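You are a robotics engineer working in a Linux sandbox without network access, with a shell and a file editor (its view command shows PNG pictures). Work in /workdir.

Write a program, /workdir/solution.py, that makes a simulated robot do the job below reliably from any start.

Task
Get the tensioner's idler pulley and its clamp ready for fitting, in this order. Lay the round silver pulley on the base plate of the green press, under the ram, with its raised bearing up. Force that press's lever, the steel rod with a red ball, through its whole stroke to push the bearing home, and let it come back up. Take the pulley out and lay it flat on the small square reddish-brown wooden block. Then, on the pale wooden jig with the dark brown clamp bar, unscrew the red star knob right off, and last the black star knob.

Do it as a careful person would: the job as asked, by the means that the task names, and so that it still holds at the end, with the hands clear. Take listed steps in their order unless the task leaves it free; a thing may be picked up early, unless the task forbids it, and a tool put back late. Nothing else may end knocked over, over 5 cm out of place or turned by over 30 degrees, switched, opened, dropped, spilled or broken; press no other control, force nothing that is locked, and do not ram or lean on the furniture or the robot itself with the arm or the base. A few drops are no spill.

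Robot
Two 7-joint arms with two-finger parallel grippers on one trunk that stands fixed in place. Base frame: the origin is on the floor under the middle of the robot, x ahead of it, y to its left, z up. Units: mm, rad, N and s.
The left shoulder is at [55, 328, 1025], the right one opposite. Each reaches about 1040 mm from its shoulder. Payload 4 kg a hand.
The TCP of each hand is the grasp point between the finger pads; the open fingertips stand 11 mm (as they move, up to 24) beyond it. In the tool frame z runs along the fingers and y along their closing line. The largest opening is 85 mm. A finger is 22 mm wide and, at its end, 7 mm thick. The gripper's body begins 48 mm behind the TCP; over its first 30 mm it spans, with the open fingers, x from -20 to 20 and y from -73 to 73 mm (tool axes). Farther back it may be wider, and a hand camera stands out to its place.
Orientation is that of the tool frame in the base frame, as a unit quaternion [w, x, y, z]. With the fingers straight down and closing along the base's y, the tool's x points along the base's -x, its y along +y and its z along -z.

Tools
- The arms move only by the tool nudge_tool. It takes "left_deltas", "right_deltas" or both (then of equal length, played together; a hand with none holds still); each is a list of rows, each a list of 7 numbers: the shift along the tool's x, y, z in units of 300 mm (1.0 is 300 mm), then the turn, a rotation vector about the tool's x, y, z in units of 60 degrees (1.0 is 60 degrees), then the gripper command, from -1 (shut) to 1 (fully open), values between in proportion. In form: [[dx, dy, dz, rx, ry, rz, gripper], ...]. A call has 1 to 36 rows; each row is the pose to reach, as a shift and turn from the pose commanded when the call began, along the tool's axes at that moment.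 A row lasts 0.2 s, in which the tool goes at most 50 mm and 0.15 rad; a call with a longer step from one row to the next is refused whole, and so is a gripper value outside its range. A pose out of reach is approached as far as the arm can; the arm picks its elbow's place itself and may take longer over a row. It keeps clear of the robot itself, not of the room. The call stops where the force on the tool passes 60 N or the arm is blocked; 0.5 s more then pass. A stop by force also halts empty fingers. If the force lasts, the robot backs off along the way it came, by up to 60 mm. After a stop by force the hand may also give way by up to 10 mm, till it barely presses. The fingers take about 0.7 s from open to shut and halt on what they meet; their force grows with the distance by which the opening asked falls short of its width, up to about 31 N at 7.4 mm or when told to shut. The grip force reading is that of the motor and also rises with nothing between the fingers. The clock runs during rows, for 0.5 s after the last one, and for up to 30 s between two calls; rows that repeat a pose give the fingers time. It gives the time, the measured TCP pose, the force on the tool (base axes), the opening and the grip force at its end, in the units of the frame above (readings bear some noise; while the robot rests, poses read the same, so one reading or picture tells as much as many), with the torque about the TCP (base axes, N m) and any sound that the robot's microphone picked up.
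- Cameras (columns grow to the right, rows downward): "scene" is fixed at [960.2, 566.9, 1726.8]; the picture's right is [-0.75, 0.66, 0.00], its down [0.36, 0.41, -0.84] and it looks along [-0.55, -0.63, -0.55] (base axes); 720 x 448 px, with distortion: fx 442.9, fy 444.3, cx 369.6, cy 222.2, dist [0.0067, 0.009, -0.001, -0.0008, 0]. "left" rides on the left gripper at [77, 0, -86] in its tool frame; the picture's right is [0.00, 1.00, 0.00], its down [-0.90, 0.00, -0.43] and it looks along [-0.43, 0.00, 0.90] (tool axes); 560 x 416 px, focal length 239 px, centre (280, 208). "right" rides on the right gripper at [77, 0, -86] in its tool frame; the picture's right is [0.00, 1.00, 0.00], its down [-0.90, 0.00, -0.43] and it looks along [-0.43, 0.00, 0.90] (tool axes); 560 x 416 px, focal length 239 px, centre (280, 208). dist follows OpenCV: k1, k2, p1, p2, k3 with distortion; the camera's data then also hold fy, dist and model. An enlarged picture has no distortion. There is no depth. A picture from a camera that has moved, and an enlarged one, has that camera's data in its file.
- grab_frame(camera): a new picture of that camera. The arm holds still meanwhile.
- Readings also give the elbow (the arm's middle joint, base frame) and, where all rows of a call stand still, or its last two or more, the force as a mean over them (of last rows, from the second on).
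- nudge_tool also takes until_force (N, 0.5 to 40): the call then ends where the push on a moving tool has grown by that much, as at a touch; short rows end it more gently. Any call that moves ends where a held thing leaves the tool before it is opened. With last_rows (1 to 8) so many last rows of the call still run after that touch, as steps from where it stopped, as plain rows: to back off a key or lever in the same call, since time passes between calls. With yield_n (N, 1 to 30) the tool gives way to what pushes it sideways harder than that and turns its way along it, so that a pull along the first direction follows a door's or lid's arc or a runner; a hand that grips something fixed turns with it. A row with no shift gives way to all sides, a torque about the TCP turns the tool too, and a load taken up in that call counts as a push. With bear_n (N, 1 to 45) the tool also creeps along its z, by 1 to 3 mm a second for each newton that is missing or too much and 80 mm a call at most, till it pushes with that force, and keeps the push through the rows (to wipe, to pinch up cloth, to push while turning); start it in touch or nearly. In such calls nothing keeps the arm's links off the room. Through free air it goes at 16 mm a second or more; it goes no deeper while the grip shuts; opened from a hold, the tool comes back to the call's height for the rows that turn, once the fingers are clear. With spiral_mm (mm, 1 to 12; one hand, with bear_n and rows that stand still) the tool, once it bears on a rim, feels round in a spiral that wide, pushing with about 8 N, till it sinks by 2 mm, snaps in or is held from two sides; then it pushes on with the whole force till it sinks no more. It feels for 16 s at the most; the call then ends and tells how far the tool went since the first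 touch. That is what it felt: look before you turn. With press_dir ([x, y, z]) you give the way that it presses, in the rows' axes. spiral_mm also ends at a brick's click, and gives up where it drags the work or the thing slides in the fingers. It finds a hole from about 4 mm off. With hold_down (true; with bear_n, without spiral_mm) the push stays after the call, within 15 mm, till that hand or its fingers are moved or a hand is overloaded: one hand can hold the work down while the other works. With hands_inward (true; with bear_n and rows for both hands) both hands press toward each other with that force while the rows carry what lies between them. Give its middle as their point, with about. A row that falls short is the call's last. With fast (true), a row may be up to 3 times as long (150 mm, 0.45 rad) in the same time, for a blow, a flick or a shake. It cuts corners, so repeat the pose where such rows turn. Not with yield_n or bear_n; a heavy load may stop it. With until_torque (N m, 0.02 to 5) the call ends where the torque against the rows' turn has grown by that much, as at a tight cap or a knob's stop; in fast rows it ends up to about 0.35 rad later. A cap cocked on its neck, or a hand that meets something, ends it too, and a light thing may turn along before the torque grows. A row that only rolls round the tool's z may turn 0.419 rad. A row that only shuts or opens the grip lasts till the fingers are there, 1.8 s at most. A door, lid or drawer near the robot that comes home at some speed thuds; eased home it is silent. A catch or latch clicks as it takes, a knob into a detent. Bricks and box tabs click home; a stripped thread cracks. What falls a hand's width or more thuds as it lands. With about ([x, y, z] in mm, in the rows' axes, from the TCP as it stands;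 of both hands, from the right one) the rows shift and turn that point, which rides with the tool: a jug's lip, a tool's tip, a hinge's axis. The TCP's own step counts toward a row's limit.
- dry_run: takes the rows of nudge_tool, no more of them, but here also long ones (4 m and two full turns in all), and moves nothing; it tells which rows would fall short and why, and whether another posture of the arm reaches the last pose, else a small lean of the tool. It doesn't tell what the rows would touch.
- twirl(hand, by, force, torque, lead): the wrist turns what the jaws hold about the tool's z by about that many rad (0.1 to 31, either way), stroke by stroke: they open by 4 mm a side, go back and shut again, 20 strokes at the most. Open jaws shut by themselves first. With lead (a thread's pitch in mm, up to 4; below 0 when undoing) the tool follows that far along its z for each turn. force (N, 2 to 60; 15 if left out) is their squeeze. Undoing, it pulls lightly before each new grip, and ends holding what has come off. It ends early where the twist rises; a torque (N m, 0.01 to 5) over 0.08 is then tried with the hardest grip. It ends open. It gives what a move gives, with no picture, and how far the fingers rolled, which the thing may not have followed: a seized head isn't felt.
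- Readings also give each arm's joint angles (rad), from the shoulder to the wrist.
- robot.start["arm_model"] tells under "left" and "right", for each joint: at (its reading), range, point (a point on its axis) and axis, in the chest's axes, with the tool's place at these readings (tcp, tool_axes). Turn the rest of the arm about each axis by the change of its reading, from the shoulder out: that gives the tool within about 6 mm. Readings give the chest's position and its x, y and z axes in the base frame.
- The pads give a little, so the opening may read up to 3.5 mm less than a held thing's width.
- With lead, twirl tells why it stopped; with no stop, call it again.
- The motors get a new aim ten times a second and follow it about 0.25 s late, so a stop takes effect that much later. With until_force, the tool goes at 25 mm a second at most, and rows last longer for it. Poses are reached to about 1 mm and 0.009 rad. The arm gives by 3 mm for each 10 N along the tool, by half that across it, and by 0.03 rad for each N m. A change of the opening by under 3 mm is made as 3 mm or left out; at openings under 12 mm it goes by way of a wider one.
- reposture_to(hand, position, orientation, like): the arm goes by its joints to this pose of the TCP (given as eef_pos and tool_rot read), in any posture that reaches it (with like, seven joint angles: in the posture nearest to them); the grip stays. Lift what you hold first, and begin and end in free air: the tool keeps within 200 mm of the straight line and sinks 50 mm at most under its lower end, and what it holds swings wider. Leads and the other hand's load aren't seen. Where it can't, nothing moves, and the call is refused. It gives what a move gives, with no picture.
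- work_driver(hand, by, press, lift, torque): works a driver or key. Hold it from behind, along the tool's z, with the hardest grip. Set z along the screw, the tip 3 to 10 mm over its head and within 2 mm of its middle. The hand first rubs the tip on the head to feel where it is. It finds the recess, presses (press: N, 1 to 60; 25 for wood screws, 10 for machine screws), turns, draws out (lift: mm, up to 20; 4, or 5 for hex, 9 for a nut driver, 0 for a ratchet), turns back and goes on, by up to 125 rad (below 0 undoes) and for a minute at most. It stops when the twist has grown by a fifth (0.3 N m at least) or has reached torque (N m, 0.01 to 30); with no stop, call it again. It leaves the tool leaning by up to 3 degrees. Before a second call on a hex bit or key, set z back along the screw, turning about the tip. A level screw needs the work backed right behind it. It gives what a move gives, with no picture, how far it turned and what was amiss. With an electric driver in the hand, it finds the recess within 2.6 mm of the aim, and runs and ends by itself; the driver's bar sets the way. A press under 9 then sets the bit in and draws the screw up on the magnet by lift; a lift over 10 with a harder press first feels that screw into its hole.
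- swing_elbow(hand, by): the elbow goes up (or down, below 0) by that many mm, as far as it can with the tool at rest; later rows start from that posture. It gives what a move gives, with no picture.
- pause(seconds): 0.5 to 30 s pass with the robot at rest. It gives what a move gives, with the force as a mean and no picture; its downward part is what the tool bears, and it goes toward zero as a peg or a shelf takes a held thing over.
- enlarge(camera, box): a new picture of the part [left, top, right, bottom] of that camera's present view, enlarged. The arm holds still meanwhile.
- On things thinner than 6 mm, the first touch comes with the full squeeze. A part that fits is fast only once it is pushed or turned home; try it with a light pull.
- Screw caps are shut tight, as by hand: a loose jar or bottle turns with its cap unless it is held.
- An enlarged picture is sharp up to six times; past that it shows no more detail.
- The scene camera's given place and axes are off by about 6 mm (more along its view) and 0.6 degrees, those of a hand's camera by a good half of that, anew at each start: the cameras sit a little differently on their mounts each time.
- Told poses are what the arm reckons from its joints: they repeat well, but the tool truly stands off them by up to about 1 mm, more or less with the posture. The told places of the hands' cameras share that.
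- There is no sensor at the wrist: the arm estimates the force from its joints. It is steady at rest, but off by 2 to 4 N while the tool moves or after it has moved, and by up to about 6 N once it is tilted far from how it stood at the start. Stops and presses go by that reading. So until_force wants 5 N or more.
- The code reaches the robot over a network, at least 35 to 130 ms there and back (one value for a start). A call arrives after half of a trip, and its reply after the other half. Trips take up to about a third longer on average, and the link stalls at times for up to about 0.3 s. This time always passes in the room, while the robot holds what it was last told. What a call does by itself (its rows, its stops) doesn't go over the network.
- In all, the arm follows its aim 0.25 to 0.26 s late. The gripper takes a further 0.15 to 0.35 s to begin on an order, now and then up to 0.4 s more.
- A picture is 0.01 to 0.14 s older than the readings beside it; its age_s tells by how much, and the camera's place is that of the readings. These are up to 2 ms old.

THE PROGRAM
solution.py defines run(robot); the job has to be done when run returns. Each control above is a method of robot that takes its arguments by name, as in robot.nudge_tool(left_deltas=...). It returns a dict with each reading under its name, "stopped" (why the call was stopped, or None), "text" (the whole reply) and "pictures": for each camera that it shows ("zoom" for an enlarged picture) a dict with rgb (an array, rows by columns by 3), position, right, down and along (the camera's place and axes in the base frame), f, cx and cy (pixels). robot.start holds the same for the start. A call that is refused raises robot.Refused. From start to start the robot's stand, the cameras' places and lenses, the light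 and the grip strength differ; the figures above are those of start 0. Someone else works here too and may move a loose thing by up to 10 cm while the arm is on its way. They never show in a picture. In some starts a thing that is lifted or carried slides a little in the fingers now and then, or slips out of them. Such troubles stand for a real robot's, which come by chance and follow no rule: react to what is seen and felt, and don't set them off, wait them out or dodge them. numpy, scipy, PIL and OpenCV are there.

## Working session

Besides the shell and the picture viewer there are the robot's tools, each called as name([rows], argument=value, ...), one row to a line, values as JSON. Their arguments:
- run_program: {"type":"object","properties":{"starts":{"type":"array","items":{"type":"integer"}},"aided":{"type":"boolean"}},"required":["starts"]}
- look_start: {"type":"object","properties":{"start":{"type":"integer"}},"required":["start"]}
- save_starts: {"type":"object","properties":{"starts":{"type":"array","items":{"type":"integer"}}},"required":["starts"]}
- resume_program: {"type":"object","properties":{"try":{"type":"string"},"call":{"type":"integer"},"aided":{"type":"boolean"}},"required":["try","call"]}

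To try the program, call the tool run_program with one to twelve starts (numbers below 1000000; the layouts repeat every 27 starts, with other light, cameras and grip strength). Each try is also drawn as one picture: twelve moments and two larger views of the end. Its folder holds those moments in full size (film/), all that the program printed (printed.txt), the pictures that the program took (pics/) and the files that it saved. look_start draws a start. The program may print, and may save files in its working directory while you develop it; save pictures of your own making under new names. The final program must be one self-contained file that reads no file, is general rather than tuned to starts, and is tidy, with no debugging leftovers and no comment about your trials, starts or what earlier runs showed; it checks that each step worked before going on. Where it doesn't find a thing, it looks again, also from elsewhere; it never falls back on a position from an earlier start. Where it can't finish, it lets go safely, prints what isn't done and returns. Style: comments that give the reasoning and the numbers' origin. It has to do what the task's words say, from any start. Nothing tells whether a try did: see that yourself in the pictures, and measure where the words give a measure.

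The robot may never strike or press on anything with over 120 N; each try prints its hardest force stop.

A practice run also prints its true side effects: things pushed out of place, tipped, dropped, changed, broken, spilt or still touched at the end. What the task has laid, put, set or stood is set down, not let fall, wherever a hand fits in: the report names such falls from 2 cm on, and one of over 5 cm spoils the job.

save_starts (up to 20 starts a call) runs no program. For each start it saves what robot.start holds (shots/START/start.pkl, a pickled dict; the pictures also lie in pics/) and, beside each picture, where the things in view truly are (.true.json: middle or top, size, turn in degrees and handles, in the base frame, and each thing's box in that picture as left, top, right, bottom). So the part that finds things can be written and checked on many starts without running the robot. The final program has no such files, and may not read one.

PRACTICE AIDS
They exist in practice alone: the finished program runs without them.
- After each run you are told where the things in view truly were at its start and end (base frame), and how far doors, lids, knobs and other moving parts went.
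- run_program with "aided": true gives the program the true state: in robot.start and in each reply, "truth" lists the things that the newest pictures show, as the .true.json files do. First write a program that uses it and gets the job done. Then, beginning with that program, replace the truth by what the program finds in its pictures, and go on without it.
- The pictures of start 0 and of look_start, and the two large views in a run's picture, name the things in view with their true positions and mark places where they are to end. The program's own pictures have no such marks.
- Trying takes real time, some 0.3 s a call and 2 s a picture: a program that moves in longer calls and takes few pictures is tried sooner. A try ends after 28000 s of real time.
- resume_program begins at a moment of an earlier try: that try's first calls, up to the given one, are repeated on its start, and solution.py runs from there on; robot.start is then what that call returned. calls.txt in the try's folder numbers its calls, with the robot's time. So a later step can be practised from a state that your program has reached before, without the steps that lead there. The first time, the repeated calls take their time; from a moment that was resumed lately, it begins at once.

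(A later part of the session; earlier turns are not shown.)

View /workdir/pics/m0.png

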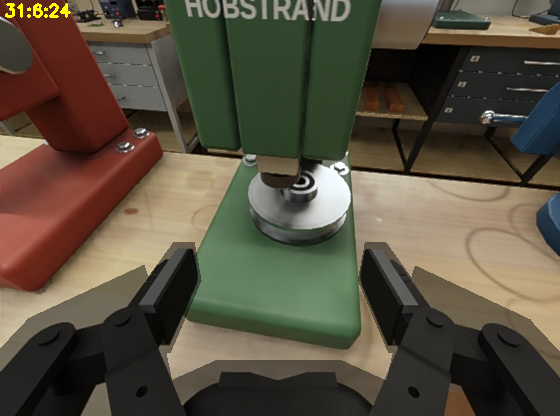

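```bash
cd /workdir && cat mk.sh && wc -l src/*.py && cat src/a_core.py
```

```text
#!/bin/sh
cd /workdir; cat src/a_core.py src/b_view.py src/c_job.py "$@" > solution.py; python -c "import ast;ast.parse(open('solution.py').read())"; wc -l solution.py
  414 src/a_core.py
  419 src/b_view.py
  591 src/c_job.py
 1424 total
"""Press the idler pulley's bearing home, lay the pulley on its block, and take the jig's star knobs off.

The left hand carries the pulley by its rim, the right hand pulls the lever, and for each knob one hand holds
the jig down while the other unscrews. Things are found by fitting their known shapes to the pictures.
Units are mm and N; azimuths, dips and yaws are in degrees, turns in rad. Places are in the robot's base frame.
"""
from collections import namedtuple
from contextlib import suppress
from itertools import product

import cv2
import numpy as np
from scipy.spatial.transform import Rotation

UP = np.array([0.0, 0.0, 1.0])
BENCH = 900.0  # the height of the bench's top


class Trouble(Exception):
    """A step did not go as planned."""


class Dropped(Trouble):
    """What the hand carried has slipped out of it."""


class OutOfReach(Trouble):
    """The arm fell short of a pose without touching anything."""


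# ---------------------------------------------------------------- geometry

def turn(vector):
    return cv2.Rodrigues(np.asarray(vector, float))[0]


def turn_of(matrix):
    return Rotation.from_matrix(matrix).as_rotvec()


def heading(azimuth):
    a = np.radians(azimuth)
    return np.array([np.cos(a), np.sin(a), 0.0])


def azimuth_of(vector):
    return float(np.degrees(np.arctan2(vector[1], vector[0])))


def slant(azimuth, dip):
    """Tool axes for fingers that point along an azimuth and dip below level, with the camera on top."""
    ahead, d = heading(azimuth), np.radians(dip)
    z = ahead * np.cos(d) - UP * np.sin(d)
    x = ahead * np.sin(d) + UP * np.cos(d)
    return np.column_stack([x, np.cross(z, x), z])


def facing(axes):
    """The azimuth of a slanted tool; its closing line gives that even with the fingers straight down."""
    return azimuth_of(axes[:, 1]) + 90


def apart(a, b):
    """Distance seen from above."""
    return float(np.hypot(a[0] - b[0], a[1] - b[1]))


def trace(way, spacing=4.0):
    """Poses close together along straight legs through the poses of a way; a radian counts as 250 mm."""
    places, axes = [way[0][0][None]], [way[0][1][None]]
    for (p0, r0), (p1, r1) in zip(way, way[1:]):
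        w = turn_of(r0.T @ r1)
        count = int(max(np.linalg.norm(p1 - p0), 250 * np.linalg.norm(w)) / spacing) + 1
        share = np.arange(1, count + 1)[:, None] / count
        places.append(p0 + (p1 - p0) * share)
        axes.append(r0 @ Rotation.from_rotvec(w * share).as_matrix())
    return np.concatenate(places), np.concatenate(axes)


# ---------------------------------------------------------------- the things on the bench

# A part is an upright prism with rounded corners, in its thing's own frame. The sizes are the things' own,
# as measured in the hand cameras' pictures. Parts with a colour are looked for; all parts are kept clear of.
Part = namedtuple("Part", "x y z corner colour facets", defaults=[24])


def disc(radius, z, colour=None, x=0.0, facets=24):
    return Part((x - radius, x + radius), (-radius, radius), z, radius, colour, facets)


PULLEY_RADIUS, PULLEY_THICK, BEARING_RISE = 40.0, 22.0, 10.0
PLATE_TOP, BLOCK_TOP, JIG_TOP, BAR_TOP, STUD_TOP, KNOB_TOP = 40.0, 25.0, 18.0, 28.0, 40.0, 53.0
KNOB_RADIUS, KNOB_TALL, KNOB_AT = 17.5, 25.0, {"red": -45.0, "black": 45.0}
LOBES, LOBE_RADIUS = 7, 18.5  # a knob is taken as round, except where the turn of its lobes matters
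# The press's frame lies under the ram, with y toward its open side. The lever rests leaning back.
PIVOT, LEVER_LENGTH, LEVER_REST, BALL_RADIUS = np.array([-50.0, -35.0, 185.0]), 239.0, -17.5, 17.0

# The press: plate, column, head, bolts, ram and the lever's hub.
PRESS = [Part((-63.5, 63.5), (-148, 70), (0, PLATE_TOP), 8, "green"),
         Part((-30, 30), (-145, -80), (PLATE_TOP, 245), 6, "green"),
         Part((-35, 35), (-145, 28), (134, 245), 6, "green"),
         Part((-58, 58), (-145, -85), (PLATE_TOP, 52), 0, None),
         Part((-12, 12), (-12, 12), (100, 330), 0, None),
         Part((-65, -30), (-52, -18), (168, 202), 0, None)]
LEVER = [Part((-56, -44), (-75, -30), (200, 310), 5, None), Part((-67, -33), (-124, -65), (310, 430), 15, None)]
VISE = [disc(73, (0, 16), "blue"),
        Part((-37, 37), (-55, 80), (10, 82), 0, "blue"),
        Part((-54, 54), (-60, -12), (78, 125), 0, "blue"),
        Part((-54, 54), (-160, -115), (36, 125), 0, "blue"),
        Part((-85, 85), (-195, -170), (35, 65), 0, None)]
PULLEY = [disc(PULLEY_RADIUS, (0, PULLEY_THICK), "steel"), disc(14, (PULLEY_THICK, PULLEY_THICK + BEARING_RISE))]
BLOCK = [Part((-35, 35), (-35, 35), (0, BLOCK_TOP), 0, "cherry")]
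JIG = [Part((-80, 80), (-40, 40), (0, JIG_TOP), 0, None), Part((-59, 59), (-14, 14), (JIG_TOP, BAR_TOP), 0, "brown")]


def knob_parts(colour, x=0.0, foot=0.0):
    return [disc(9, (foot, foot + 12), colour, x), disc(KNOB_RADIUS, (foot + 12, foot + KNOB_TALL), colour, x)]


def jig_parts(knobs):
    """The jig with these knobs still on it, and bare studs for the others."""
    parts = list(JIG)
    for colour, x in KNOB_AT.items():
        parts += knob_parts(colour, x, BAR_TOP) if colour in knobs else [disc(4, (BAR_TOP, STUD_TOP), None, x)]
    return parts


class Thing:
    """Parts at a place: origin is the middle of the foot, yaw the turn about the vertical, tilt a level turn."""

    def __init__(self, parts, origin, yaw=0.0, tilt=(0.0, 0.0)):
        self.parts, self.origin, self.yaw, self.tilt = parts, np.array(origin, float), float(yaw), np.array(tilt)
        self.axes = turn([*tilt, 0.0]) @ turn(np.radians(yaw) * UP)

    def off(self, other):
        """How far this is from another sight of the same thing, taken 60 mm out from its middle."""
        angle = np.linalg.norm(turn_of(self.axes.T @ other.axes))
        return float(np.linalg.norm(self.origin - other.origin) + 60 * angle)

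    def at(self, x, y, z):
        return self.origin + self.axes @ [x, y, z]

    def distance(self, points):
        """Signed distance from each point to the nearest part."""
        local = (points - self.origin) @ self.axes
        nearest = np.inf
        for part in self.parts:
            low, high = np.transpose([part.x, part.y, part.z])
            out = np.abs(local - (low + high) / 2) - (high - low) / 2
            a, b, up = out[..., 0] + part.corner, out[..., 1] + part.corner, out[..., 2]
            side = np.hypot(np.maximum(a, 0), np.maximum(b, 0)) + np.minimum(np.maximum(a, b), 0) - part.corner
            nearest = np.minimum(nearest, np.hypot(np.maximum(side, 0), np.maximum(up, 0))
                                 + np.minimum(np.maximum(side, up), 0))
        return nearest


def lever_pose(press, angle):
    """The ball's place with the lever pulled by an angle, and tool axes that hold it from the side and roll along."""
    swing = press.axes @ turn([-np.radians(angle + LEVER_REST), 0, 0])
    return press.at(*PIVOT) + swing @ (LEVER_LENGTH * UP), swing @ slant(0, 0)


def lever_angle(press, place):
    local = (place - press.at(*PIVOT)) @ press.axes
    return float(np.degrees(np.arctan2(local[1], local[2]))) - LEVER_REST


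# ---------------------------------------------------------------- the arms

OPEN, SHUT = 85.0, 0.0
KNOB_OPENING = 56.0  # 10 mm a side round a knob, and clear of the other knob


def fingertip(opening):
    """How far the tips stand beyond the TCP: 11 mm open, 24 mm shut, on the arc of their linkage."""
    return 24 - 13 * (opening / OPEN) ** 2


def hand_spheres(opening):
    """The hand and wrist as spheres (x, y, z, radius) in the tool frame."""
    tip, pad, shut = fingertip(opening), opening / 2, 1 - opening / OPEN
    joint = np.array([pad + 23, tip - 50])
    knuckle = np.array([62 - 7 * shut, -87 + 24 * shut])
    finger = [(8, pad + 3.5, tip - 3.5, 3.5), (0, pad + 3.5, tip - 3.5, 3.5), (7.5, pad + 3.5, tip - 13, 3.5),
              (7, pad + 5, tip - 23, 4), (6, pad + 10, tip - 36, 7), (5, *joint, 9),
              (5, *(joint + knuckle) / 2, 9), (5, *knuckle, 9), (12, pad / 2 + 10, -52, 8), (0, 20, -72, 22)]
    spheres = {(sx * x, sy * y, z, r) for x, y, z, r in finger for sx in (-1, 1) for sy in (-1, 1)}
    spheres |= {(0, 0, -115, 40)} | {(0, 0, z, 47) for z in range(-160, -341, -30)}
    camera = {(77, 0, -86, 20), (55, 0, -115, 16), (55, 25, -170, 28), (55, -25, -170, 28)}
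    connector = {(-47, y, z, 19) for y in (-5, 5) for z in (-106, -125)}
    return np.array(sorted(spheres | camera | connector), float)


def clearance(things, places, axes, spheres):
    """For each tool pose, the least room between the spheres and the bench or any of the things."""
    points = np.einsum("kij,nj->kni", np.reshape(axes, (-1, 3, 3)), spheres[:, :3]) + np.reshape(places, (-1, 1, 3))
    room = points[..., 2] - BENCH
    for thing in things:
        room = np.minimum(room, thing.distance(points))
    return (room - spheres[:, 3]).min(axis=1)


class Joints:
    """One arm's kinematics, from the model that the robot gives at its start."""

    def __init__(self, model, chest, side):
        self.side, self.home = side, np.array(model["at"])
        self.low, self.high = np.transpose(model["range"])
        self.points, self.tcp = np.array(model["point"]) + chest, np.array(model["tcp"]) + chest
        self.axes = np.array(model["axis"]) / np.linalg.norm(model["axis"], axis=1, keepdims=True)
        self.tool = Rotation.from_matrix(np.transpose(model["tool_axes"])).as_matrix()

    def forward(self, angles):
        rotation, shift, points, axes = np.eye(3), np.zeros(3), [], []
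        for point, axis, change in zip(self.points, self.axes, angles - self.home):
            points.append(rotation @ point + shift)
            axes.append(rotation @ axis)
            step = turn(axis * change)
            shift, rotation = shift + rotation @ (point - step @ point), rotation @ step
        return rotation @ self.tcp + shift, rotation @ self.tool, np.array(points), np.array(axes)

    def solve(self, place, tool, angles):
        """Damped least squares from the given angles, the third of which stays; None if it doesn't get there."""
        for _ in range(30):
            p, r, points, axes = self.forward(angles)
            error = np.r_[(place - p) / 300, cv2.Rodrigues(tool @ r.T)[0].ravel()]
            if np.linalg.norm(error) < 2e-3:
                return angles
            jacobian = np.vstack([np.cross(axes, p - points).T / 300, axes.T]) * [1, 1, 0, 1, 1, 1, 1]
            step = jacobian.T @ np.linalg.solve(jacobian @ jacobian.T + 1e-3 * np.eye(6), error)
            angles = np.clip(angles + step * min(1, 0.4 / np.abs(step).max()), self.low, self.high)
        return None

    def spare(self, angles):
        """How far, in rad, the most hard-pressed joint is from its limit."""
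        return float(np.minimum(angles - self.low, self.high - angles).min())

    def posture(self, place, tool):
        """Joint angles for a pose with the elbow up or a little out, and no joint at its limit; or None."""
        wrist = place - 310 * tool[:, 2] - self.points[1]
        best = None
        for elbow, bend, roll in product((0.0, -0.7), (0.8, -0.6), (0.8, -0.8)):
            seed = np.array([-self.side * np.arctan2(wrist[1], wrist[0]), 0.6, elbow, 1.5, 0.0, bend, roll])
            angles = self.solve(place, tool, seed)
            if angles is not None and self.spare(angles) > (0.1 if best is None else self.spare(best) + 0.05):
                best = angles
            if best is not None and self.spare(best) > 0.35:
                break
        return best


class Arm:
    """One arm. Every reply holds the readings of both, so they share the latest one through the job."""

    def __init__(self, job, name, side):
        self.job, self.name, self.side = job, name, side
        start = job.robot.start
        self.joints = Joints(start["arm_model"][name], np.array(start["chest position"]), side)
        self.order = OPEN  # the opening that every row asks for
        self.load = None  # what the hand carries, as spheres in the tool frame
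        self.mount, self.mount_quality = np.zeros(6), 0.0

    def read(self, key):
        return np.array(self.job.reading[f"{self.name}_{key}"], float)

    @property
    def place(self):
        return self.read("eef_pos")

    @property
    def axes(self):
        w, x, y, z = self.read("tool_rot")
        return Rotation.from_quat([x, y, z, w]).as_matrix()

    @property
    def gap(self):
        return float(np.clip(self.read("finger_gap"), SHUT, OPEN))

    @property
    def wrist(self):
        return self.read("joint angles")[6]

    def spheres(self):
        hand = hand_spheres(self.gap)
        return hand if self.load is None else np.vstack([hand, self.load])

    def distance(self, points):
        """Distance from points to the hand and wrist, taken as a rod 60 mm thick in radius."""
        local = (points - self.place) @ self.axes
        return np.linalg.norm(local - np.clip(local, [0, 0, -340], [0, 0, -35]), axis=-1) - 60

    def call(self, control, **arguments):
        self.job.reading = getattr(self.job.robot, control)(**arguments)
        stopped = self.job.reading["stopped"]
        if self.load is not None and (self.gap < 10 or "left the tool" in (stopped or "")):
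            self.load = None
            raise Dropped(f"something slipped out of the {self.name} hand")
        return stopped

    def play(self, poses, base=None, **options):
        """One row for each pose. Rows count from the commanded pose: base, or in free air the measured one."""
        for first in range(0, len(poses), 36):
            p0, r0 = base or (self.place, self.axes)
            rows = [[*((p - p0) @ r0 / 300), *(turn_of(r0.T @ r) / (np.pi / 3)), 2 * self.order / OPEN - 1]
                    for p, r in poses[first:first + 36]]
            stopped = self.call("nudge_tool", **{f"{self.name}_deltas": np.array(rows).tolist()}, **options)
            if stopped:
                return stopped
            base = poses[first:first + 36][-1]
        return None

    def grip(self, opening):
        self.order = opening
        if opening != SHUT:
            self.load = None
        self.play([(self.place, self.axes)])

    def miss(self, place, axes):
        return max(np.linalg.norm(self.place - place), 150 * np.linalg.norm(turn_of(self.axes.T @ axes)))

    def feel(self, place, force=10, step=4.0):
        """Go straight to a place, slowly; True if a touch ended the move."""
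        places, axes = trace([(self.place, self.axes), (place, self.axes)], step)
        return bool(self.play(list(zip(places[1:], axes[1:])), until_force=force))

    def lower(self, place):
        """Go down to a touch, at a place or up to 8 mm under it; False if nothing is there.

        The force reading wavers by 4 N, so a stop well above the place only counts once it repeats.
        """
        last = np.inf
        for _ in range(5):
            if not self.feel(place - 8 * UP, 6, 3.0):
                return False
            if self.place[2] < place[2] + 2 or self.place[2] > last - 1:
                break
            last = self.place[2]
        return True

    def put_down(self):
        """Lower the load till it rests on whatever is under it, the bench at the last."""
        points = self.place + self.load[:, :3] @ self.axes.T
        self.lower(self.place - (np.min(points[:, 2] - self.load[:, 3]) - BENCH) * UP)

    def roll(self, angle):
        """Roll about the fingers; a positive angle raises the last joint's reading on either arm."""
        shares = np.linspace(0, 1, int(abs(angle) / 0.25) + 2)[1:]
        self.play([(self.place, self.axes @ turn(self.side * share * angle * UP)) for share in shares])

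    def roll_to(self, wrist):
        """Roll till the last joint reads this again. The elbow takes up part of a roll, so it may need two."""
        for _ in range(2):
            if abs(wrist - self.wrist) > 0.2:
                self.roll(np.clip(wrist - self.wrist, -3, 3))

    def follow(self, way):
        """Go through the poses of a way: 40 mm a second near things, up to 160 in the open."""
        places, axes = trace([(self.place, self.axes), *way], 2.0)
        room = clearance(self.job.obstacles(self), places, axes, self.spheres())
        poses, k = [], 0
        while k < len(places) - 1:
            k = min(k + int(np.clip(4 + room[k:k + 20].min() / 4, 4, 16)), len(places) - 1)
            poses.append((places[k], axes[k]))
        stopped = self.play(poses)
        for _ in range(2):
            if not stopped and 3 < self.miss(*way[-1]) < 35:
                stopped = self.play(way[-1:] * 2)
        if stopped:
            raise Trouble(f"the {self.name} arm was stopped: {stopped}")
        if self.miss(*way[-1]) > 5:
            raise OutOfReach(f"the {self.name} arm fell short of where it was sent")

    def route(self, place, axes):
        """The cheapest way to a pose that keeps off the things: straight, or round by one or two corners."""
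        start, goal, spheres, things = (self.place, self.axes), (place, axes), self.spheres(), self.job.obstacles(self)
        ends = [clearance(things, *pose, spheres)[0] for pose in (start, goal)]

        def clear(way):
            # A way keeps 15 mm of room, but near its ends no more than the ends themselves have.
            places, turns = trace([start, *way], 10.0)
            needed = np.minimum(ends[0] + np.linalg.norm(places - start[0], axis=1) / 8,
                                ends[1] + np.linalg.norm(places - place, axis=1) / 8)
            return np.all(clearance(things, places, turns, spheres) > np.minimum(needed - 2, 15))

        def cost(way):
            # A load is carried low, so that it falls only a little if it slips.
            corners = np.array([start[0], *(p for p, _ in way)])
            height = corners[:, 2].max() - max(start[0][2], place[2])
            return np.linalg.norm(np.diff(corners, axis=0), axis=1).sum() + (0 if self.load is None else 8 * height)

        def escapes(p, r):
            return [(p - heading(facing(r)) * b + UP * h, r) for b in (0, 40, 90, 160) for h in (0, 15, 40, 90, 180)]

        for way in sorted(([a, b, goal] for a in escapes(*start) for b in escapes(*goal)), key=cost):
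            if clear(way):
                return way
        raise Trouble(f"the {self.name} hand has no free way")

    def go(self, place, axes):
        if self.miss(place, axes) > 1.5:
            self.follow(self.route(place, axes))

    def reposture(self, place, axes):
        """Go by the joints to an elbow-up posture. The tool may stray, so both ends must be high above the work."""
        like = self.joints.posture(place, axes)
        if like is None:
            raise OutOfReach(f"the {self.name} arm cannot reach that far")
        x, y, z, w = Rotation.from_matrix(axes).as_quat().tolist()
        try:
            self.call("reposture_to", hand=self.name, position=place.tolist(), orientation=[w, x, y, z],
                      like=like.tolist())
        except self.job.robot.Refused:
            pass  # it knows no way by the joints; the straight way below may still do
        self.go(place, axes)
```

```bash
cd /workdir && cat src/b_view.py
```

```text
# ---------------------------------------------------------------- pictures

# Every picture is scaled so that the bench's wood has this colour; that takes out light and colour cast.
WOOD = np.array([200.0, 172.0, 136.0], np.float32)


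def chroma(rgb):
    """Red less green and green less blue, in per cent of the pixel's sum, and its brightness."""
    r, g, b = np.moveaxis(rgb, -1, 0)
    total = r + g + b + 15
    return 100 * (r - g) / total, 100 * (g - b) / total, total / 3


def ramp(value, no, yes):
    return np.clip((value - no) / (yes - no), 0, 1)


def colour_maps(rgb):
    """For each material, how much each pixel looks like it, from 0 to 1.

    Each ramp lies halfway between the material and its neighbours. As (red, yellow, light) these are:
    wood (6, 7, 170), green paint (-7, 12, 70), blue paint (-9, -8, 55), steel (1, 1, 190), red plastic
    (40, 4, 100), black plastic (4, 3, 45), the bar (16, 9, 70) and the block (15, 12, 140).
    Glare pales a colour but keeps its hue, so `warm` is the hue's lead over that of wood.
    Shade deepens a colour as it darkens it, which `glow` cancels: it is 25 on the bar and 34 on the block.
    """
    red, yellow, light = chroma(rgb)
    warm, glow = red - 0.8 * yellow, red + 0.13 * light
    scarlet = ramp(red - 2.2 * yellow, 1, 8) * ramp(red, 6, 12)
    return {
        "wood": ramp(np.abs(warm), 5, 3) * ramp(yellow, 1.5, 3.5) * ramp(light, 60, 90),
        "green": ramp(warm, -3, -8) * ramp(yellow, 0, 4),
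        "blue": ramp(red + yellow, 0, -7),
        "steel": ramp(red + yellow + 0.025 * light, 14.5, 11.5) * ramp(red, -4, -2) * ramp(light, 60, 100),
        "red": scarlet,
        "black": ramp(light, 120, 80) * ramp(np.abs(warm - 1), 7, 3),
        "brown": ramp(warm + 0.03 * light, 6.5, 9) * ramp(yellow, 2, 5) * ramp(light, 135, 110) * (1 - scarlet),
        "cherry": ramp(red + 0.2 * yellow + 0.04 * light, 14.7, 17.7) * ramp(glow, 25, 29) * (1 - scarlet),
    }


def corners(part):
    """Points whose convex hull is the part. A box's upright corners and its edges are rounded alike."""
    (x0, x1), (y0, y1), r = part.x, part.y, part.corner
    count = part.facets if r else 4
    angles = 2 * np.pi * (np.arange(count) + 0.5) / count
    c, s = np.cos(angles), np.sin(angles)
    middle = np.column_stack([np.where(c > 0, x1 - r, x0 + r), np.where(s > 0, y1 - r, y0 + r)])
    rounded = r if r < min(x1 - x0, y1 - y0) / 4 else 0
    rings = []
    for a in np.radians([0, 45, 90] if rounded else [0]):
        inset, drop = rounded * (1 - np.cos(a)), rounded * (1 - np.sin(a))
        for z in (part.z[0] + drop, part.z[1] - drop):
            rings.append(np.column_stack([middle + (r - inset) * np.column_stack([c, s]), np.full(len(c), z)]))
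    return np.concatenate(rings)


def ring(radius, height, count):
    return np.array([radius * heading(360 * k / count) + height * UP for k in range(count)])


def pixels(image, uv):
    """The image's values at any array of pixel places; zero outside the picture."""
    flat = uv.astype(np.float32).reshape(-1, uv.shape[-2], 2)
    values = [cv2.remap(image, flat[k:k + 30000], None, cv2.INTER_LINEAR) for k in range(0, len(flat), 30000)]
    return np.concatenate(values).reshape(uv.shape[:-1] + image.shape[2:])


def climb(score, start, step, halvings):
    """Pattern search for the highest score; score takes a row of values for each candidate."""
    best, step = np.array(start, float), np.array(step, float)
    moves = np.array(list(product((0, -1, 1), repeat=len(best))))
    for _ in range(halvings + 1):
        for _ in range(12):
            scores = score(best + moves * step)
            best = best + moves[np.argmax(scores)] * step
            if np.argmax(scores) == 0:
                break
        step = step / 2
    return best, float(np.max(scores))


class View:
    """A picture with its camera, its colour maps, and a mask of the pixels that no hand hides."""

    def __init__(self, picture):
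        self.eye = np.array(picture["position"], float)
        self.axes = np.column_stack([picture["right"], picture["down"], picture["along"]])
        self.focal = np.array([picture["f"], picture.get("fy") or picture["f"]], float)
        self.centre = np.array([picture["cx"], picture["cy"]], float) - 0.5
        rgb = cv2.GaussianBlur(picture["rgb"].astype(np.float32), (0, 0), 0.7)
        red, yellow, light = chroma(rgb)
        wood = (red > 1.5) & (red < 11) & (yellow > 3) & (yellow < 15) & (light > 90) & (rgb[..., 0] < 250)
        if wood.mean() > 0.03:
            wood &= light >= np.median(light[wood])
            rgb = rgb * (WOOD / np.median(rgb[wood], axis=0))
        self.rgb = rgb.astype(np.float32)
        self.maps = colour_maps(self.rgb)
        red, yellow, light = chroma(self.rgb)
        self.tones = np.dstack([np.sqrt(light) / 1.5, red / 4, yellow / 4]).astype(np.float32)
        self.free = np.ones(rgb.shape[:2], np.float32)

    def project(self, points):
        local = (points - self.eye) @ self.axes
        return self.centre + self.focal * local[..., :2] / np.maximum(local[..., 2:], 5.0)

    def depth(self, points):
        return (points - self.eye) @ self.axes[:, 2]

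    def hit(self, pixel, height):
        """Where the ray through a pixel meets a level plane."""
        ray = self.axes @ np.r_[(pixel - self.centre) / self.focal, 1.0]
        return self.eye + ray * (height - self.eye[2]) / min(ray[2], -1e-3)

    def mean(self, image, points):
        """The image's mean over the points in the last axis but one, leaving out the hidden ones."""
        uv = self.project(points)
        free = pixels(self.free, uv)
        return (pixels(image, uv) * free).sum(axis=-1) / np.maximum(free.sum(axis=-1), 0.5 * free.shape[-1])

    def edge(self, points, width):
        """How plain, 0 to 1, a curve is as a change of tone, taken over twice the width in pixels."""
        uv = self.project(points)
        tangents = np.gradient(uv, axis=1)
        across = width * tangents[..., ::-1] * [-1, 1] / (np.linalg.norm(tangents, axis=-1, keepdims=True) + 1e-9)
        step = np.linalg.norm(pixels(self.tones, uv + across) - pixels(self.tones, uv - across), axis=-1)
        free = pixels(self.free, uv + across) * pixels(self.free, uv - across)
        return (free * step / (step + 0.7)).sum(axis=1) / np.maximum(free.sum(axis=1), 0.4 * free.shape[1])

    def fill(self, image, points, value, origin=(0, 0), zoom=1):
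        """Paint the outline of a convex body."""
        uv = np.clip((self.project(points) - origin + 0.5) * zoom - 0.5, -20000, 20000)
        cv2.fillConvexPoly(image, cv2.convexHull(np.round(uv * 16).astype(np.int32)), value, shift=4)

    def hide_own_hand(self, place, axes, opening):
        """The pads, their links and the palm, each as a convex body drawn about 2 mm too large."""
        tip, pad = fingertip(opening), opening / 2
        bodies = [[(12, y, z) for y in (pad - 1, pad + 9) for z in (tip - 1, tip - 40)],
                  [(10, pad + 16, tip - 16), (20, pad + 3, tip - 45), (18, pad + 30, tip - 50), (20, 12 + pad / 4, -62),
                   (12, 72, -85)],
                  [(19, 0, -51.5), (19, 15, -51.5), (19, 28, -58), (28, 36, -72), (28, 0, -72)]]
        for body, side in product(bodies, (-1, 1)):
            points = np.concatenate([np.multiply(body, [x, side, 1]) for x in (-1, 1)])
            self.fill(self.free, place + points @ axes.T, 0)

    def hide_spheres(self, place, axes, spheres, margin):
        """One convex body round these spheres of a tool's frame, unless it reaches behind the camera."""
        cube = np.array(list(product((-0.8, 0.8), repeat=3)))
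        points = place + (spheres[:, None, :3] + (spheres[:, None, 3:] + margin) * cube).reshape(-1, 3) @ axes.T
        if self.depth(points).min() > 10:
            self.fill(self.free, points, 0)


# ---------------------------------------------------------------- the hand cameras' mounts

# The outline that the open hand shows its own camera: straight pieces in the tool frame, with the
# background on their right. They run round a pad's tip and along the palm's ridge.
HAND_OUTLINE = [((11, 49.0, 2), (11, 49.0, 7.5), 4), ((11, 48.3, 8.5), (11, 44, 8.5), 6),
                ((8, 41.5, 9), (-7, 41.5, 9), 10), ((-11, 43.0, 4), (-11, 43.0, -22), 14),
                ((18.5, 13.3, -54), (18.5, 13.3, -52.7), 4), ((18.5, 12.5, -52), (18.5, 8, -52), 10)]


def mount_error(view, place, axes):
    """How the camera sits off its told place (shift, turn; tool axes), and the share of the outline that agrees.

    The mounts are off by up to 8 mm, while the open fingers clear the pulley by only 2.5 mm a side.
    """
    pieces = [(np.linspace(*piece) * [1, side, 1], side) for piece in HAND_OUTLINE for side in (-1, 1)]
    points = place + np.concatenate([p for p, _ in pieces]) @ axes.T
    along = np.concatenate([[side * (p[1] - p[0])] * len(p) for p, side in pieces]) @ axes.T
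    tangents = view.project(points + along / 100) - view.project(points)
    normals = tangents[:, ::-1] * [-1, 1] / np.linalg.norm(tangents, axis=1, keepdims=True)
    light = np.sqrt(view.rgb[..., 0])

    def seen(error):
        return view.project(view.eye + (points - view.eye - axes @ error[:3]) @ turn(axes @ error[3:]))

    def rise(uv, step):
        return np.maximum(pixels(light, uv + step) - pixels(light, uv - step), 0)

    # First the shift alone, to the millimetre; then all six values by least squares on the nearest edges.
    shifts = np.array(list(product(range(-12, 13), range(-8, 9), range(-12, 13))))
    scores = np.minimum(rise(view.project(points - (shifts @ axes.T)[:, None]), 3 * normals), 4).sum(axis=1)
    error = np.r_[shifts[np.argmax(scores)], 0.0, 0.0, 0.0]
    usual = np.repeat([3.0, 0.005], 3)
    for reach in (4, 3, 2, 2):
        uv, offsets = seen(error), np.linspace(-reach, reach, 8 * reach + 1)
        edges = rise(uv[:, None] + offsets[:, None] * normals[:, None], normals[:, None])
        peaks = np.maximum(edges - 0.6 * edges.max(axis=1, keepdims=True), 0)
        misses, found = peaks @ offsets / (peaks.sum(axis=1) + 1e-9), edges.max(axis=1) > 1.2
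        slopes = np.column_stack([((seen(error + d) - uv) * normals).sum(axis=1) * 100 for d in np.diag(usual) / 100])
        weighted = slopes.T * 3 * found / (1 + (3 * misses / reach) ** 2)
        error = error + usual * np.linalg.solve(weighted @ slopes + np.eye(6), weighted @ misses - error / usual)
    return error, float(np.mean(found & (np.abs(misses) < 0.8)))


# ---------------------------------------------------------------- finding things

class Outline:
    """A thing's coloured parts against the colours in the patch of a picture round where it is expected."""

    def __init__(self, view, near, reach):
        self.view = view
        self.parts = sorted((part for part in near.parts if part.colour), key=lambda part: part.z)
        self.hulls = [corners(part) for part in self.parts]
        points = near.origin + np.concatenate(self.hulls) @ near.axes.T
        uv, margin = view.project(points), 8 + reach * view.focal[0] / max(view.depth(points).mean(), 50)
        size = np.array(view.free.shape[::-1])
        self.low = np.clip(uv.min(axis=0) - margin, 0, size - 8).astype(int)
        high = np.clip(uv.max(axis=0) + margin, self.low + 8, size).astype(int)
        self.zoom = int(np.clip(360 // (high - self.low).max(), 1, 4))

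        def crop(image):
            return cv2.resize(image[self.low[1]:high[1], self.low[0]:high[0]], None, fx=self.zoom, fy=self.zoom)

        self.free, self.maps = crop(view.free), [crop(view.maps[part.colour]) for part in self.parts]
        self.gains = [(2 * likeness - 1) * self.free for likeness in self.maps]

    def paint(self, thing):
        """Each part's pixels get its number; the cameras look down, so higher parts cover lower ones."""
        labels = np.zeros(self.free.shape, np.uint8)
        for k, hull in enumerate(self.hulls, 1):
            self.view.fill(labels, thing.origin + hull @ thing.axes.T, k, self.low, self.zoom)
        return labels

    def score(self, thing):
        labels = self.paint(thing)
        return sum(gain[labels == k].sum() for k, gain in enumerate(self.gains, 1))

    def quality(self, thing):
        """The share of right pixels in the worst colour, less the share of the main colour just outside the thing.

        It is 0 if under 40 per cent of the lowest part is in view.
        """
        labels, lowest = self.paint(thing), thing.origin + self.hulls[0] @ thing.axes.T
        whole = cv2.contourArea(cv2.convexHull(self.view.project(lowest).astype(np.float32))) * self.zoom ** 2
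        if self.view.depth(lowest).min() < 20 or self.free[labels > 0].sum() < 0.4 * whole:
            return 0.0
        tally = {}
        for k, (part, likeness) in enumerate(zip(self.parts, self.maps), 1):
            seen = self.free[labels == k]
            tally[part.colour] = tally.get(part.colour, 0) + np.array([likeness[labels == k] @ seen, seen.sum()])
        outside = cv2.distanceTransform((labels == 0).astype(np.uint8), cv2.DIST_L2, 3) / self.zoom
        band = self.free * ((outside > 3) & (outside < 7))
        spill = (self.maps[0] * band).sum() / max(band.sum(), 1)
        return float(min(right / count if count > 20 else 0.6 for right, count in tally.values()) - spill)


def fit_outline(view, guess, step):
    """Slide and turn a thing till its parts cover their colours best, to a quarter millimetre: (thing, quality)."""
    outline = Outline(view, guess, 4 * step)

    def placed(x, y, yaw):
        return Thing(guess.parts, [x, y, guess.origin[2]], yaw)

    # A turn's step moves the thing's far corners as far as a shift's step does.
    steps = [step, step, np.degrees(step / np.abs(np.concatenate(outline.hulls)[:, :2]).max())]
    best, _ = climb(lambda rows: [outline.score(placed(*row)) for row in rows],
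                    [*guess.origin[:2], guess.yaw], steps, int(np.log2(step)) + 2)
    return placed(*best), outline.quality(placed(*best))


def find_outline(view, parts, centre, radius, yaws, level=BENCH):
    """The best fit of a thing to any patch of its main colour within a radius of a centre: (thing, quality)."""
    main = min((part for part in parts if part.colour), key=lambda part: part.z)
    body = np.concatenate([corners(part) for part in parts if part.colour == main.colour])
    middle = (body.min(axis=0) + body.max(axis=0)) / 2
    mask = (view.maps[main.colour] * view.free > 0.5).astype(np.uint8)
    _, _, stats, centroids = cv2.connectedComponentsWithStats(cv2.morphologyEx(mask, cv2.MORPH_OPEN, np.ones((3, 3))))
    fits = [(None, 0.0)]
    for area, centroid in zip(stats[1:, cv2.CC_STAT_AREA], centroids[1:]):
        place = view.hit(centroid, level + middle[2])
        expected = cv2.contourArea(cv2.convexHull(view.project(place + body - middle).astype(np.float32)))
        if apart(place, centre) < radius and 0.15 < area / max(expected, 1) < 3:
            guesses = [Thing(parts, place - turn(np.radians(yaw) * UP) @ middle, yaw) for yaw in yaws]
            guesses.sort(key=Outline(view, guesses[0], np.ptp(body[:, :2])).score, reverse=True)
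            fits += [fit_outline(view, guess, 8.0) for guess in guesses[:3]]
    return max(fits, key=lambda fit: fit[1])


# The pulley's flanges show a lip 44 mm in radius; its bearing has a dark seal 10 mm in radius.
# The steel mirrors the room, so its edges count for more than its colour.
LIP_RADIUS = 44.2
LIP = ring(LIP_RADIUS, PULLEY_THICK - 1.2, 48)
FACE = np.concatenate([ring(radius, PULLEY_THICK, 10) for radius in (23, 30, 37)])
RIM_STAND = 37.0  # the height of its middle when it stands on its rim
TUMBLE = np.diag([1, 1, 1, 1 / 30, 1 / 30])  # steps of a pose that move the rim by about a millimetre each


def pulley_marks(view, poses, width):
    """For rows of (x, y, z, tilt x, tilt y): how plain, 0 to 1, the lip, the face, a flush and a raised seal are."""
    axes = Rotation.from_rotvec(np.column_stack([poses[:, 3:], np.zeros(len(poses))])).as_matrix()

    def at(points):
        return poses[:, None, :3] + points @ axes.transpose(0, 2, 1)

    def seal(height):
        dark, bright = (view.mean(view.tones[..., 0], at(ring(radius, height, 16))) for radius in (10.3, 17))
        return np.clip((bright - dark) / 3, 0, 1)

    lip, face = view.edge(at(LIP), width), view.mean(view.maps["steel"], at(FACE))
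    return lip, face, seal(PULLEY_THICK), seal(PULLEY_THICK + BEARING_RISE)


def places_near(centre, radius):
    span = np.arange(-radius, radius + 1, 5.0)
    return np.array([(centre[0] + x, centre[1] + y) for x in span for y in span if np.hypot(x, y) <= radius])


def refine(view, score, poses, ways):
    """The likeliest few of many poses, each climbed along the given ways, on blurred edges and then on sharp ones."""
    if not len(poses):
        return
    scale = view.focal[0] / np.median(view.depth(poses[:, :3]))
    scores = score(poses, max(1.5, 3.5 * scale))
    for _ in range(6):
        pose = poses[np.argmax(scores)]
        scores[np.linalg.norm((poses - pose) * [1, 1, 1, 60, 60], axis=1) < 14] = 0
        for width, step in ((max(1.5, 2 * scale), 2.0), (1.2, 1.0)):
            change, _ = climb(lambda rows: score(pose + rows @ ways, width), np.zeros(len(ways)), step, 2)
            pose = pose + change @ ways
        yield pose


def fit_pulley(view, poses, ways, supports):
    """The best fit that shows a steel face and a seal, and cuts into nothing: (pose, quality)."""
    def score(rows, width):
        lip, face, flush, raised = pulley_marks(view, rows, width)
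        return 2 * lip + np.minimum(face, 0.8) + np.maximum(flush, raised) / 2

    fits = [(None, 0.0)]
    for pose in refine(view, score, poses[view.mean(view.maps["steel"], poses[:, None, :3] + FACE[:10]) > 0.3], ways):
        lip, face, flush, raised = np.ravel(pulley_marks(view, pose[None], 1.2))
        body = pose[:3] + ring(30, PULLEY_THICK / 2, 12) @ turn([*pose[3:], 0]).T
        room = min(body[:, 2].min() - BENCH, *(support.distance(body).min() for support in supports))
        if face > 0.65 and max(flush, raised) > 0.2 and np.linalg.norm(pose[3:]) < 1.05 and room > -3:
            fits.append((pose, lip))
    return max(fits, key=lambda fit: fit[1])


def find_upright(view, centre, supports):
    """The pulley standing on its rim within 100 mm of where it slipped, or None.

    Its faces then mirror the wood, so it is known by the tops of both lips and the steel band between them.
    Having tipped off an edge, it has its bearing away from the nearest thing.
    """
    steel = view.maps["steel"].copy()
    for support in supports:
        for part in support.parts:
            if part.colour is None:
                view.fill(steel, support.origin + corners(part) @ support.axes.T, 0)

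    def score(rows, width):
        # The rows are the pulley's middle and the direction of its axis.
        axis = np.column_stack([rows[:, 3:], np.zeros(len(rows))])[:, None]
        axis = axis / np.linalg.norm(axis, axis=-1, keepdims=True)

        def arc(radius, along, span):
            a = np.radians(np.arange(-span, span + 1, 8))[:, None]
            return rows[:, None, :3] + along * axis + radius * (np.cos(a) * UP + np.sin(a) * np.cross(UP, axis))

        return sum(view.edge(arc(LIP_RADIUS, 10 * side, 96), width) + view.mean(steel, arc(41, 5 * side, 48)) / 2
                   - view.mean(steel, arc(LIP_RADIUS, 25 * side, 48)) / 2 for side in (-1, 1))

    middles = np.insert(places_near(centre, 100), 2, BENCH + RIM_STAND, axis=1)
    middles = middles[(np.min([support.distance(middles) for support in supports], axis=0) > 8)
                      & (view.mean(steel, middles[:, None] + ring(6, RIM_STAND, 6)) > 0.3)
                      & (view.mean(view.maps["wood"], middles[:, None] + ring(50, -RIM_STAND, 16)) > 0.4)]
    poses = np.array([[*middle, *heading(azimuth)[:2]] for middle in middles for azimuth in range(0, 180, 12)])
    fits = [(score(pose[None], 1.2)[0], pose) for pose in refine(view, score, poses, TUMBLE[[0, 1, 3, 4]])]
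    quality, pose = max(fits, key=lambda fit: fit[0], default=(0.0, None))
    if quality < 1.5:
        return None
    axis = max((heading(azimuth_of(pose[3:]) + flip) for flip in (0, 180)),
               key=lambda axis: min(support.distance(pose[:3] + 40 * axis) for support in supports))
    return Thing(PULLEY, pose[:3] - PULLEY_THICK / 2 * axis, tilt=np.pi / 2 * np.cross(UP, axis)[:2])


def find_pulley(view, centre, radius, supports):
    """The pulley flat on the bench, the block or the plate, or else aslant as a slip may have left it; or None.

    A lip that fits scores about 0.7, and 0.5 on sunlit wood; one that only touches the true lip here and there, 0.4.
    """
    places = places_near(centre, radius)

    def grid(stands, reach):
        # From afar a higher pulley looks like a farther one, so it counts only where something would bear it.
        poses = np.concatenate([np.column_stack([places, np.tile(stand, (len(places), 1))]) for stand in stands])
        room = np.min([support.distance(poses[:, :3]) for support in supports], axis=0)
        return poses[(room > -12) & ((room < reach) | (poses[:, 2] < BENCH + 15))]

    # Short of lying flat, it may stand on its bearing, lean on that or on an edge, or bridge the plate and the block.
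    # The slopes are (tilt, height of the underside's middle).
    flat = [(BENCH + top, 0, 0) for top in (0, BLOCK_TOP, PLATE_TOP)]
    propped = [(level + BEARING_RISE, 0, 0) for level, _, _ in flat]
    slopes = [(15, 10), (21, 14), (28, 19), (41, 26), (54, 32), (15, 33), (21, PLATE_TOP + 14)]
    leaning = [(BENCH + height, *(np.radians(tilt) * heading(azimuth)[:2]))
               for tilt, height in slopes for azimuth in range(0, 360, 20)]
    pose, quality = fit_pulley(view, grid(flat, 12), TUMBLE[:2], supports)
    for stands, reach, ways in ((propped, 15, TUMBLE[:2]), (leaning, PULLEY_RADIUS, TUMBLE)):
        if quality < 0.6:
            fallen, better = fit_pulley(view, grid(stands, reach), ways, supports)
            if better > max(quality + 0.1, 0.6):
                pose, quality = fallen, better
    return Thing(PULLEY, pose[:3], tilt=pose[3:]) if quality > 0.5 else None


def bearing_home(view, pulley):
    """Seen aslant, a seal that stands 10 mm proud shows about 7 mm beyond the pulley's middle."""
    _, _, flush, raised = np.ravel(pulley_marks(view, np.r_[pulley.origin, pulley.tilt][None], 1.2))
    return flush > raised + 0.15


def lever_up(view, press):
    """Whether the red ball fills the place where it rests; 3 degrees of pull take it off there."""
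    ball, _ = lever_pose(press, 0)
    return view.mean(view.maps["red"], ball + ring(0.55 * BALL_RADIUS, 0, 24) @ view.axes.T) > 0.6
```

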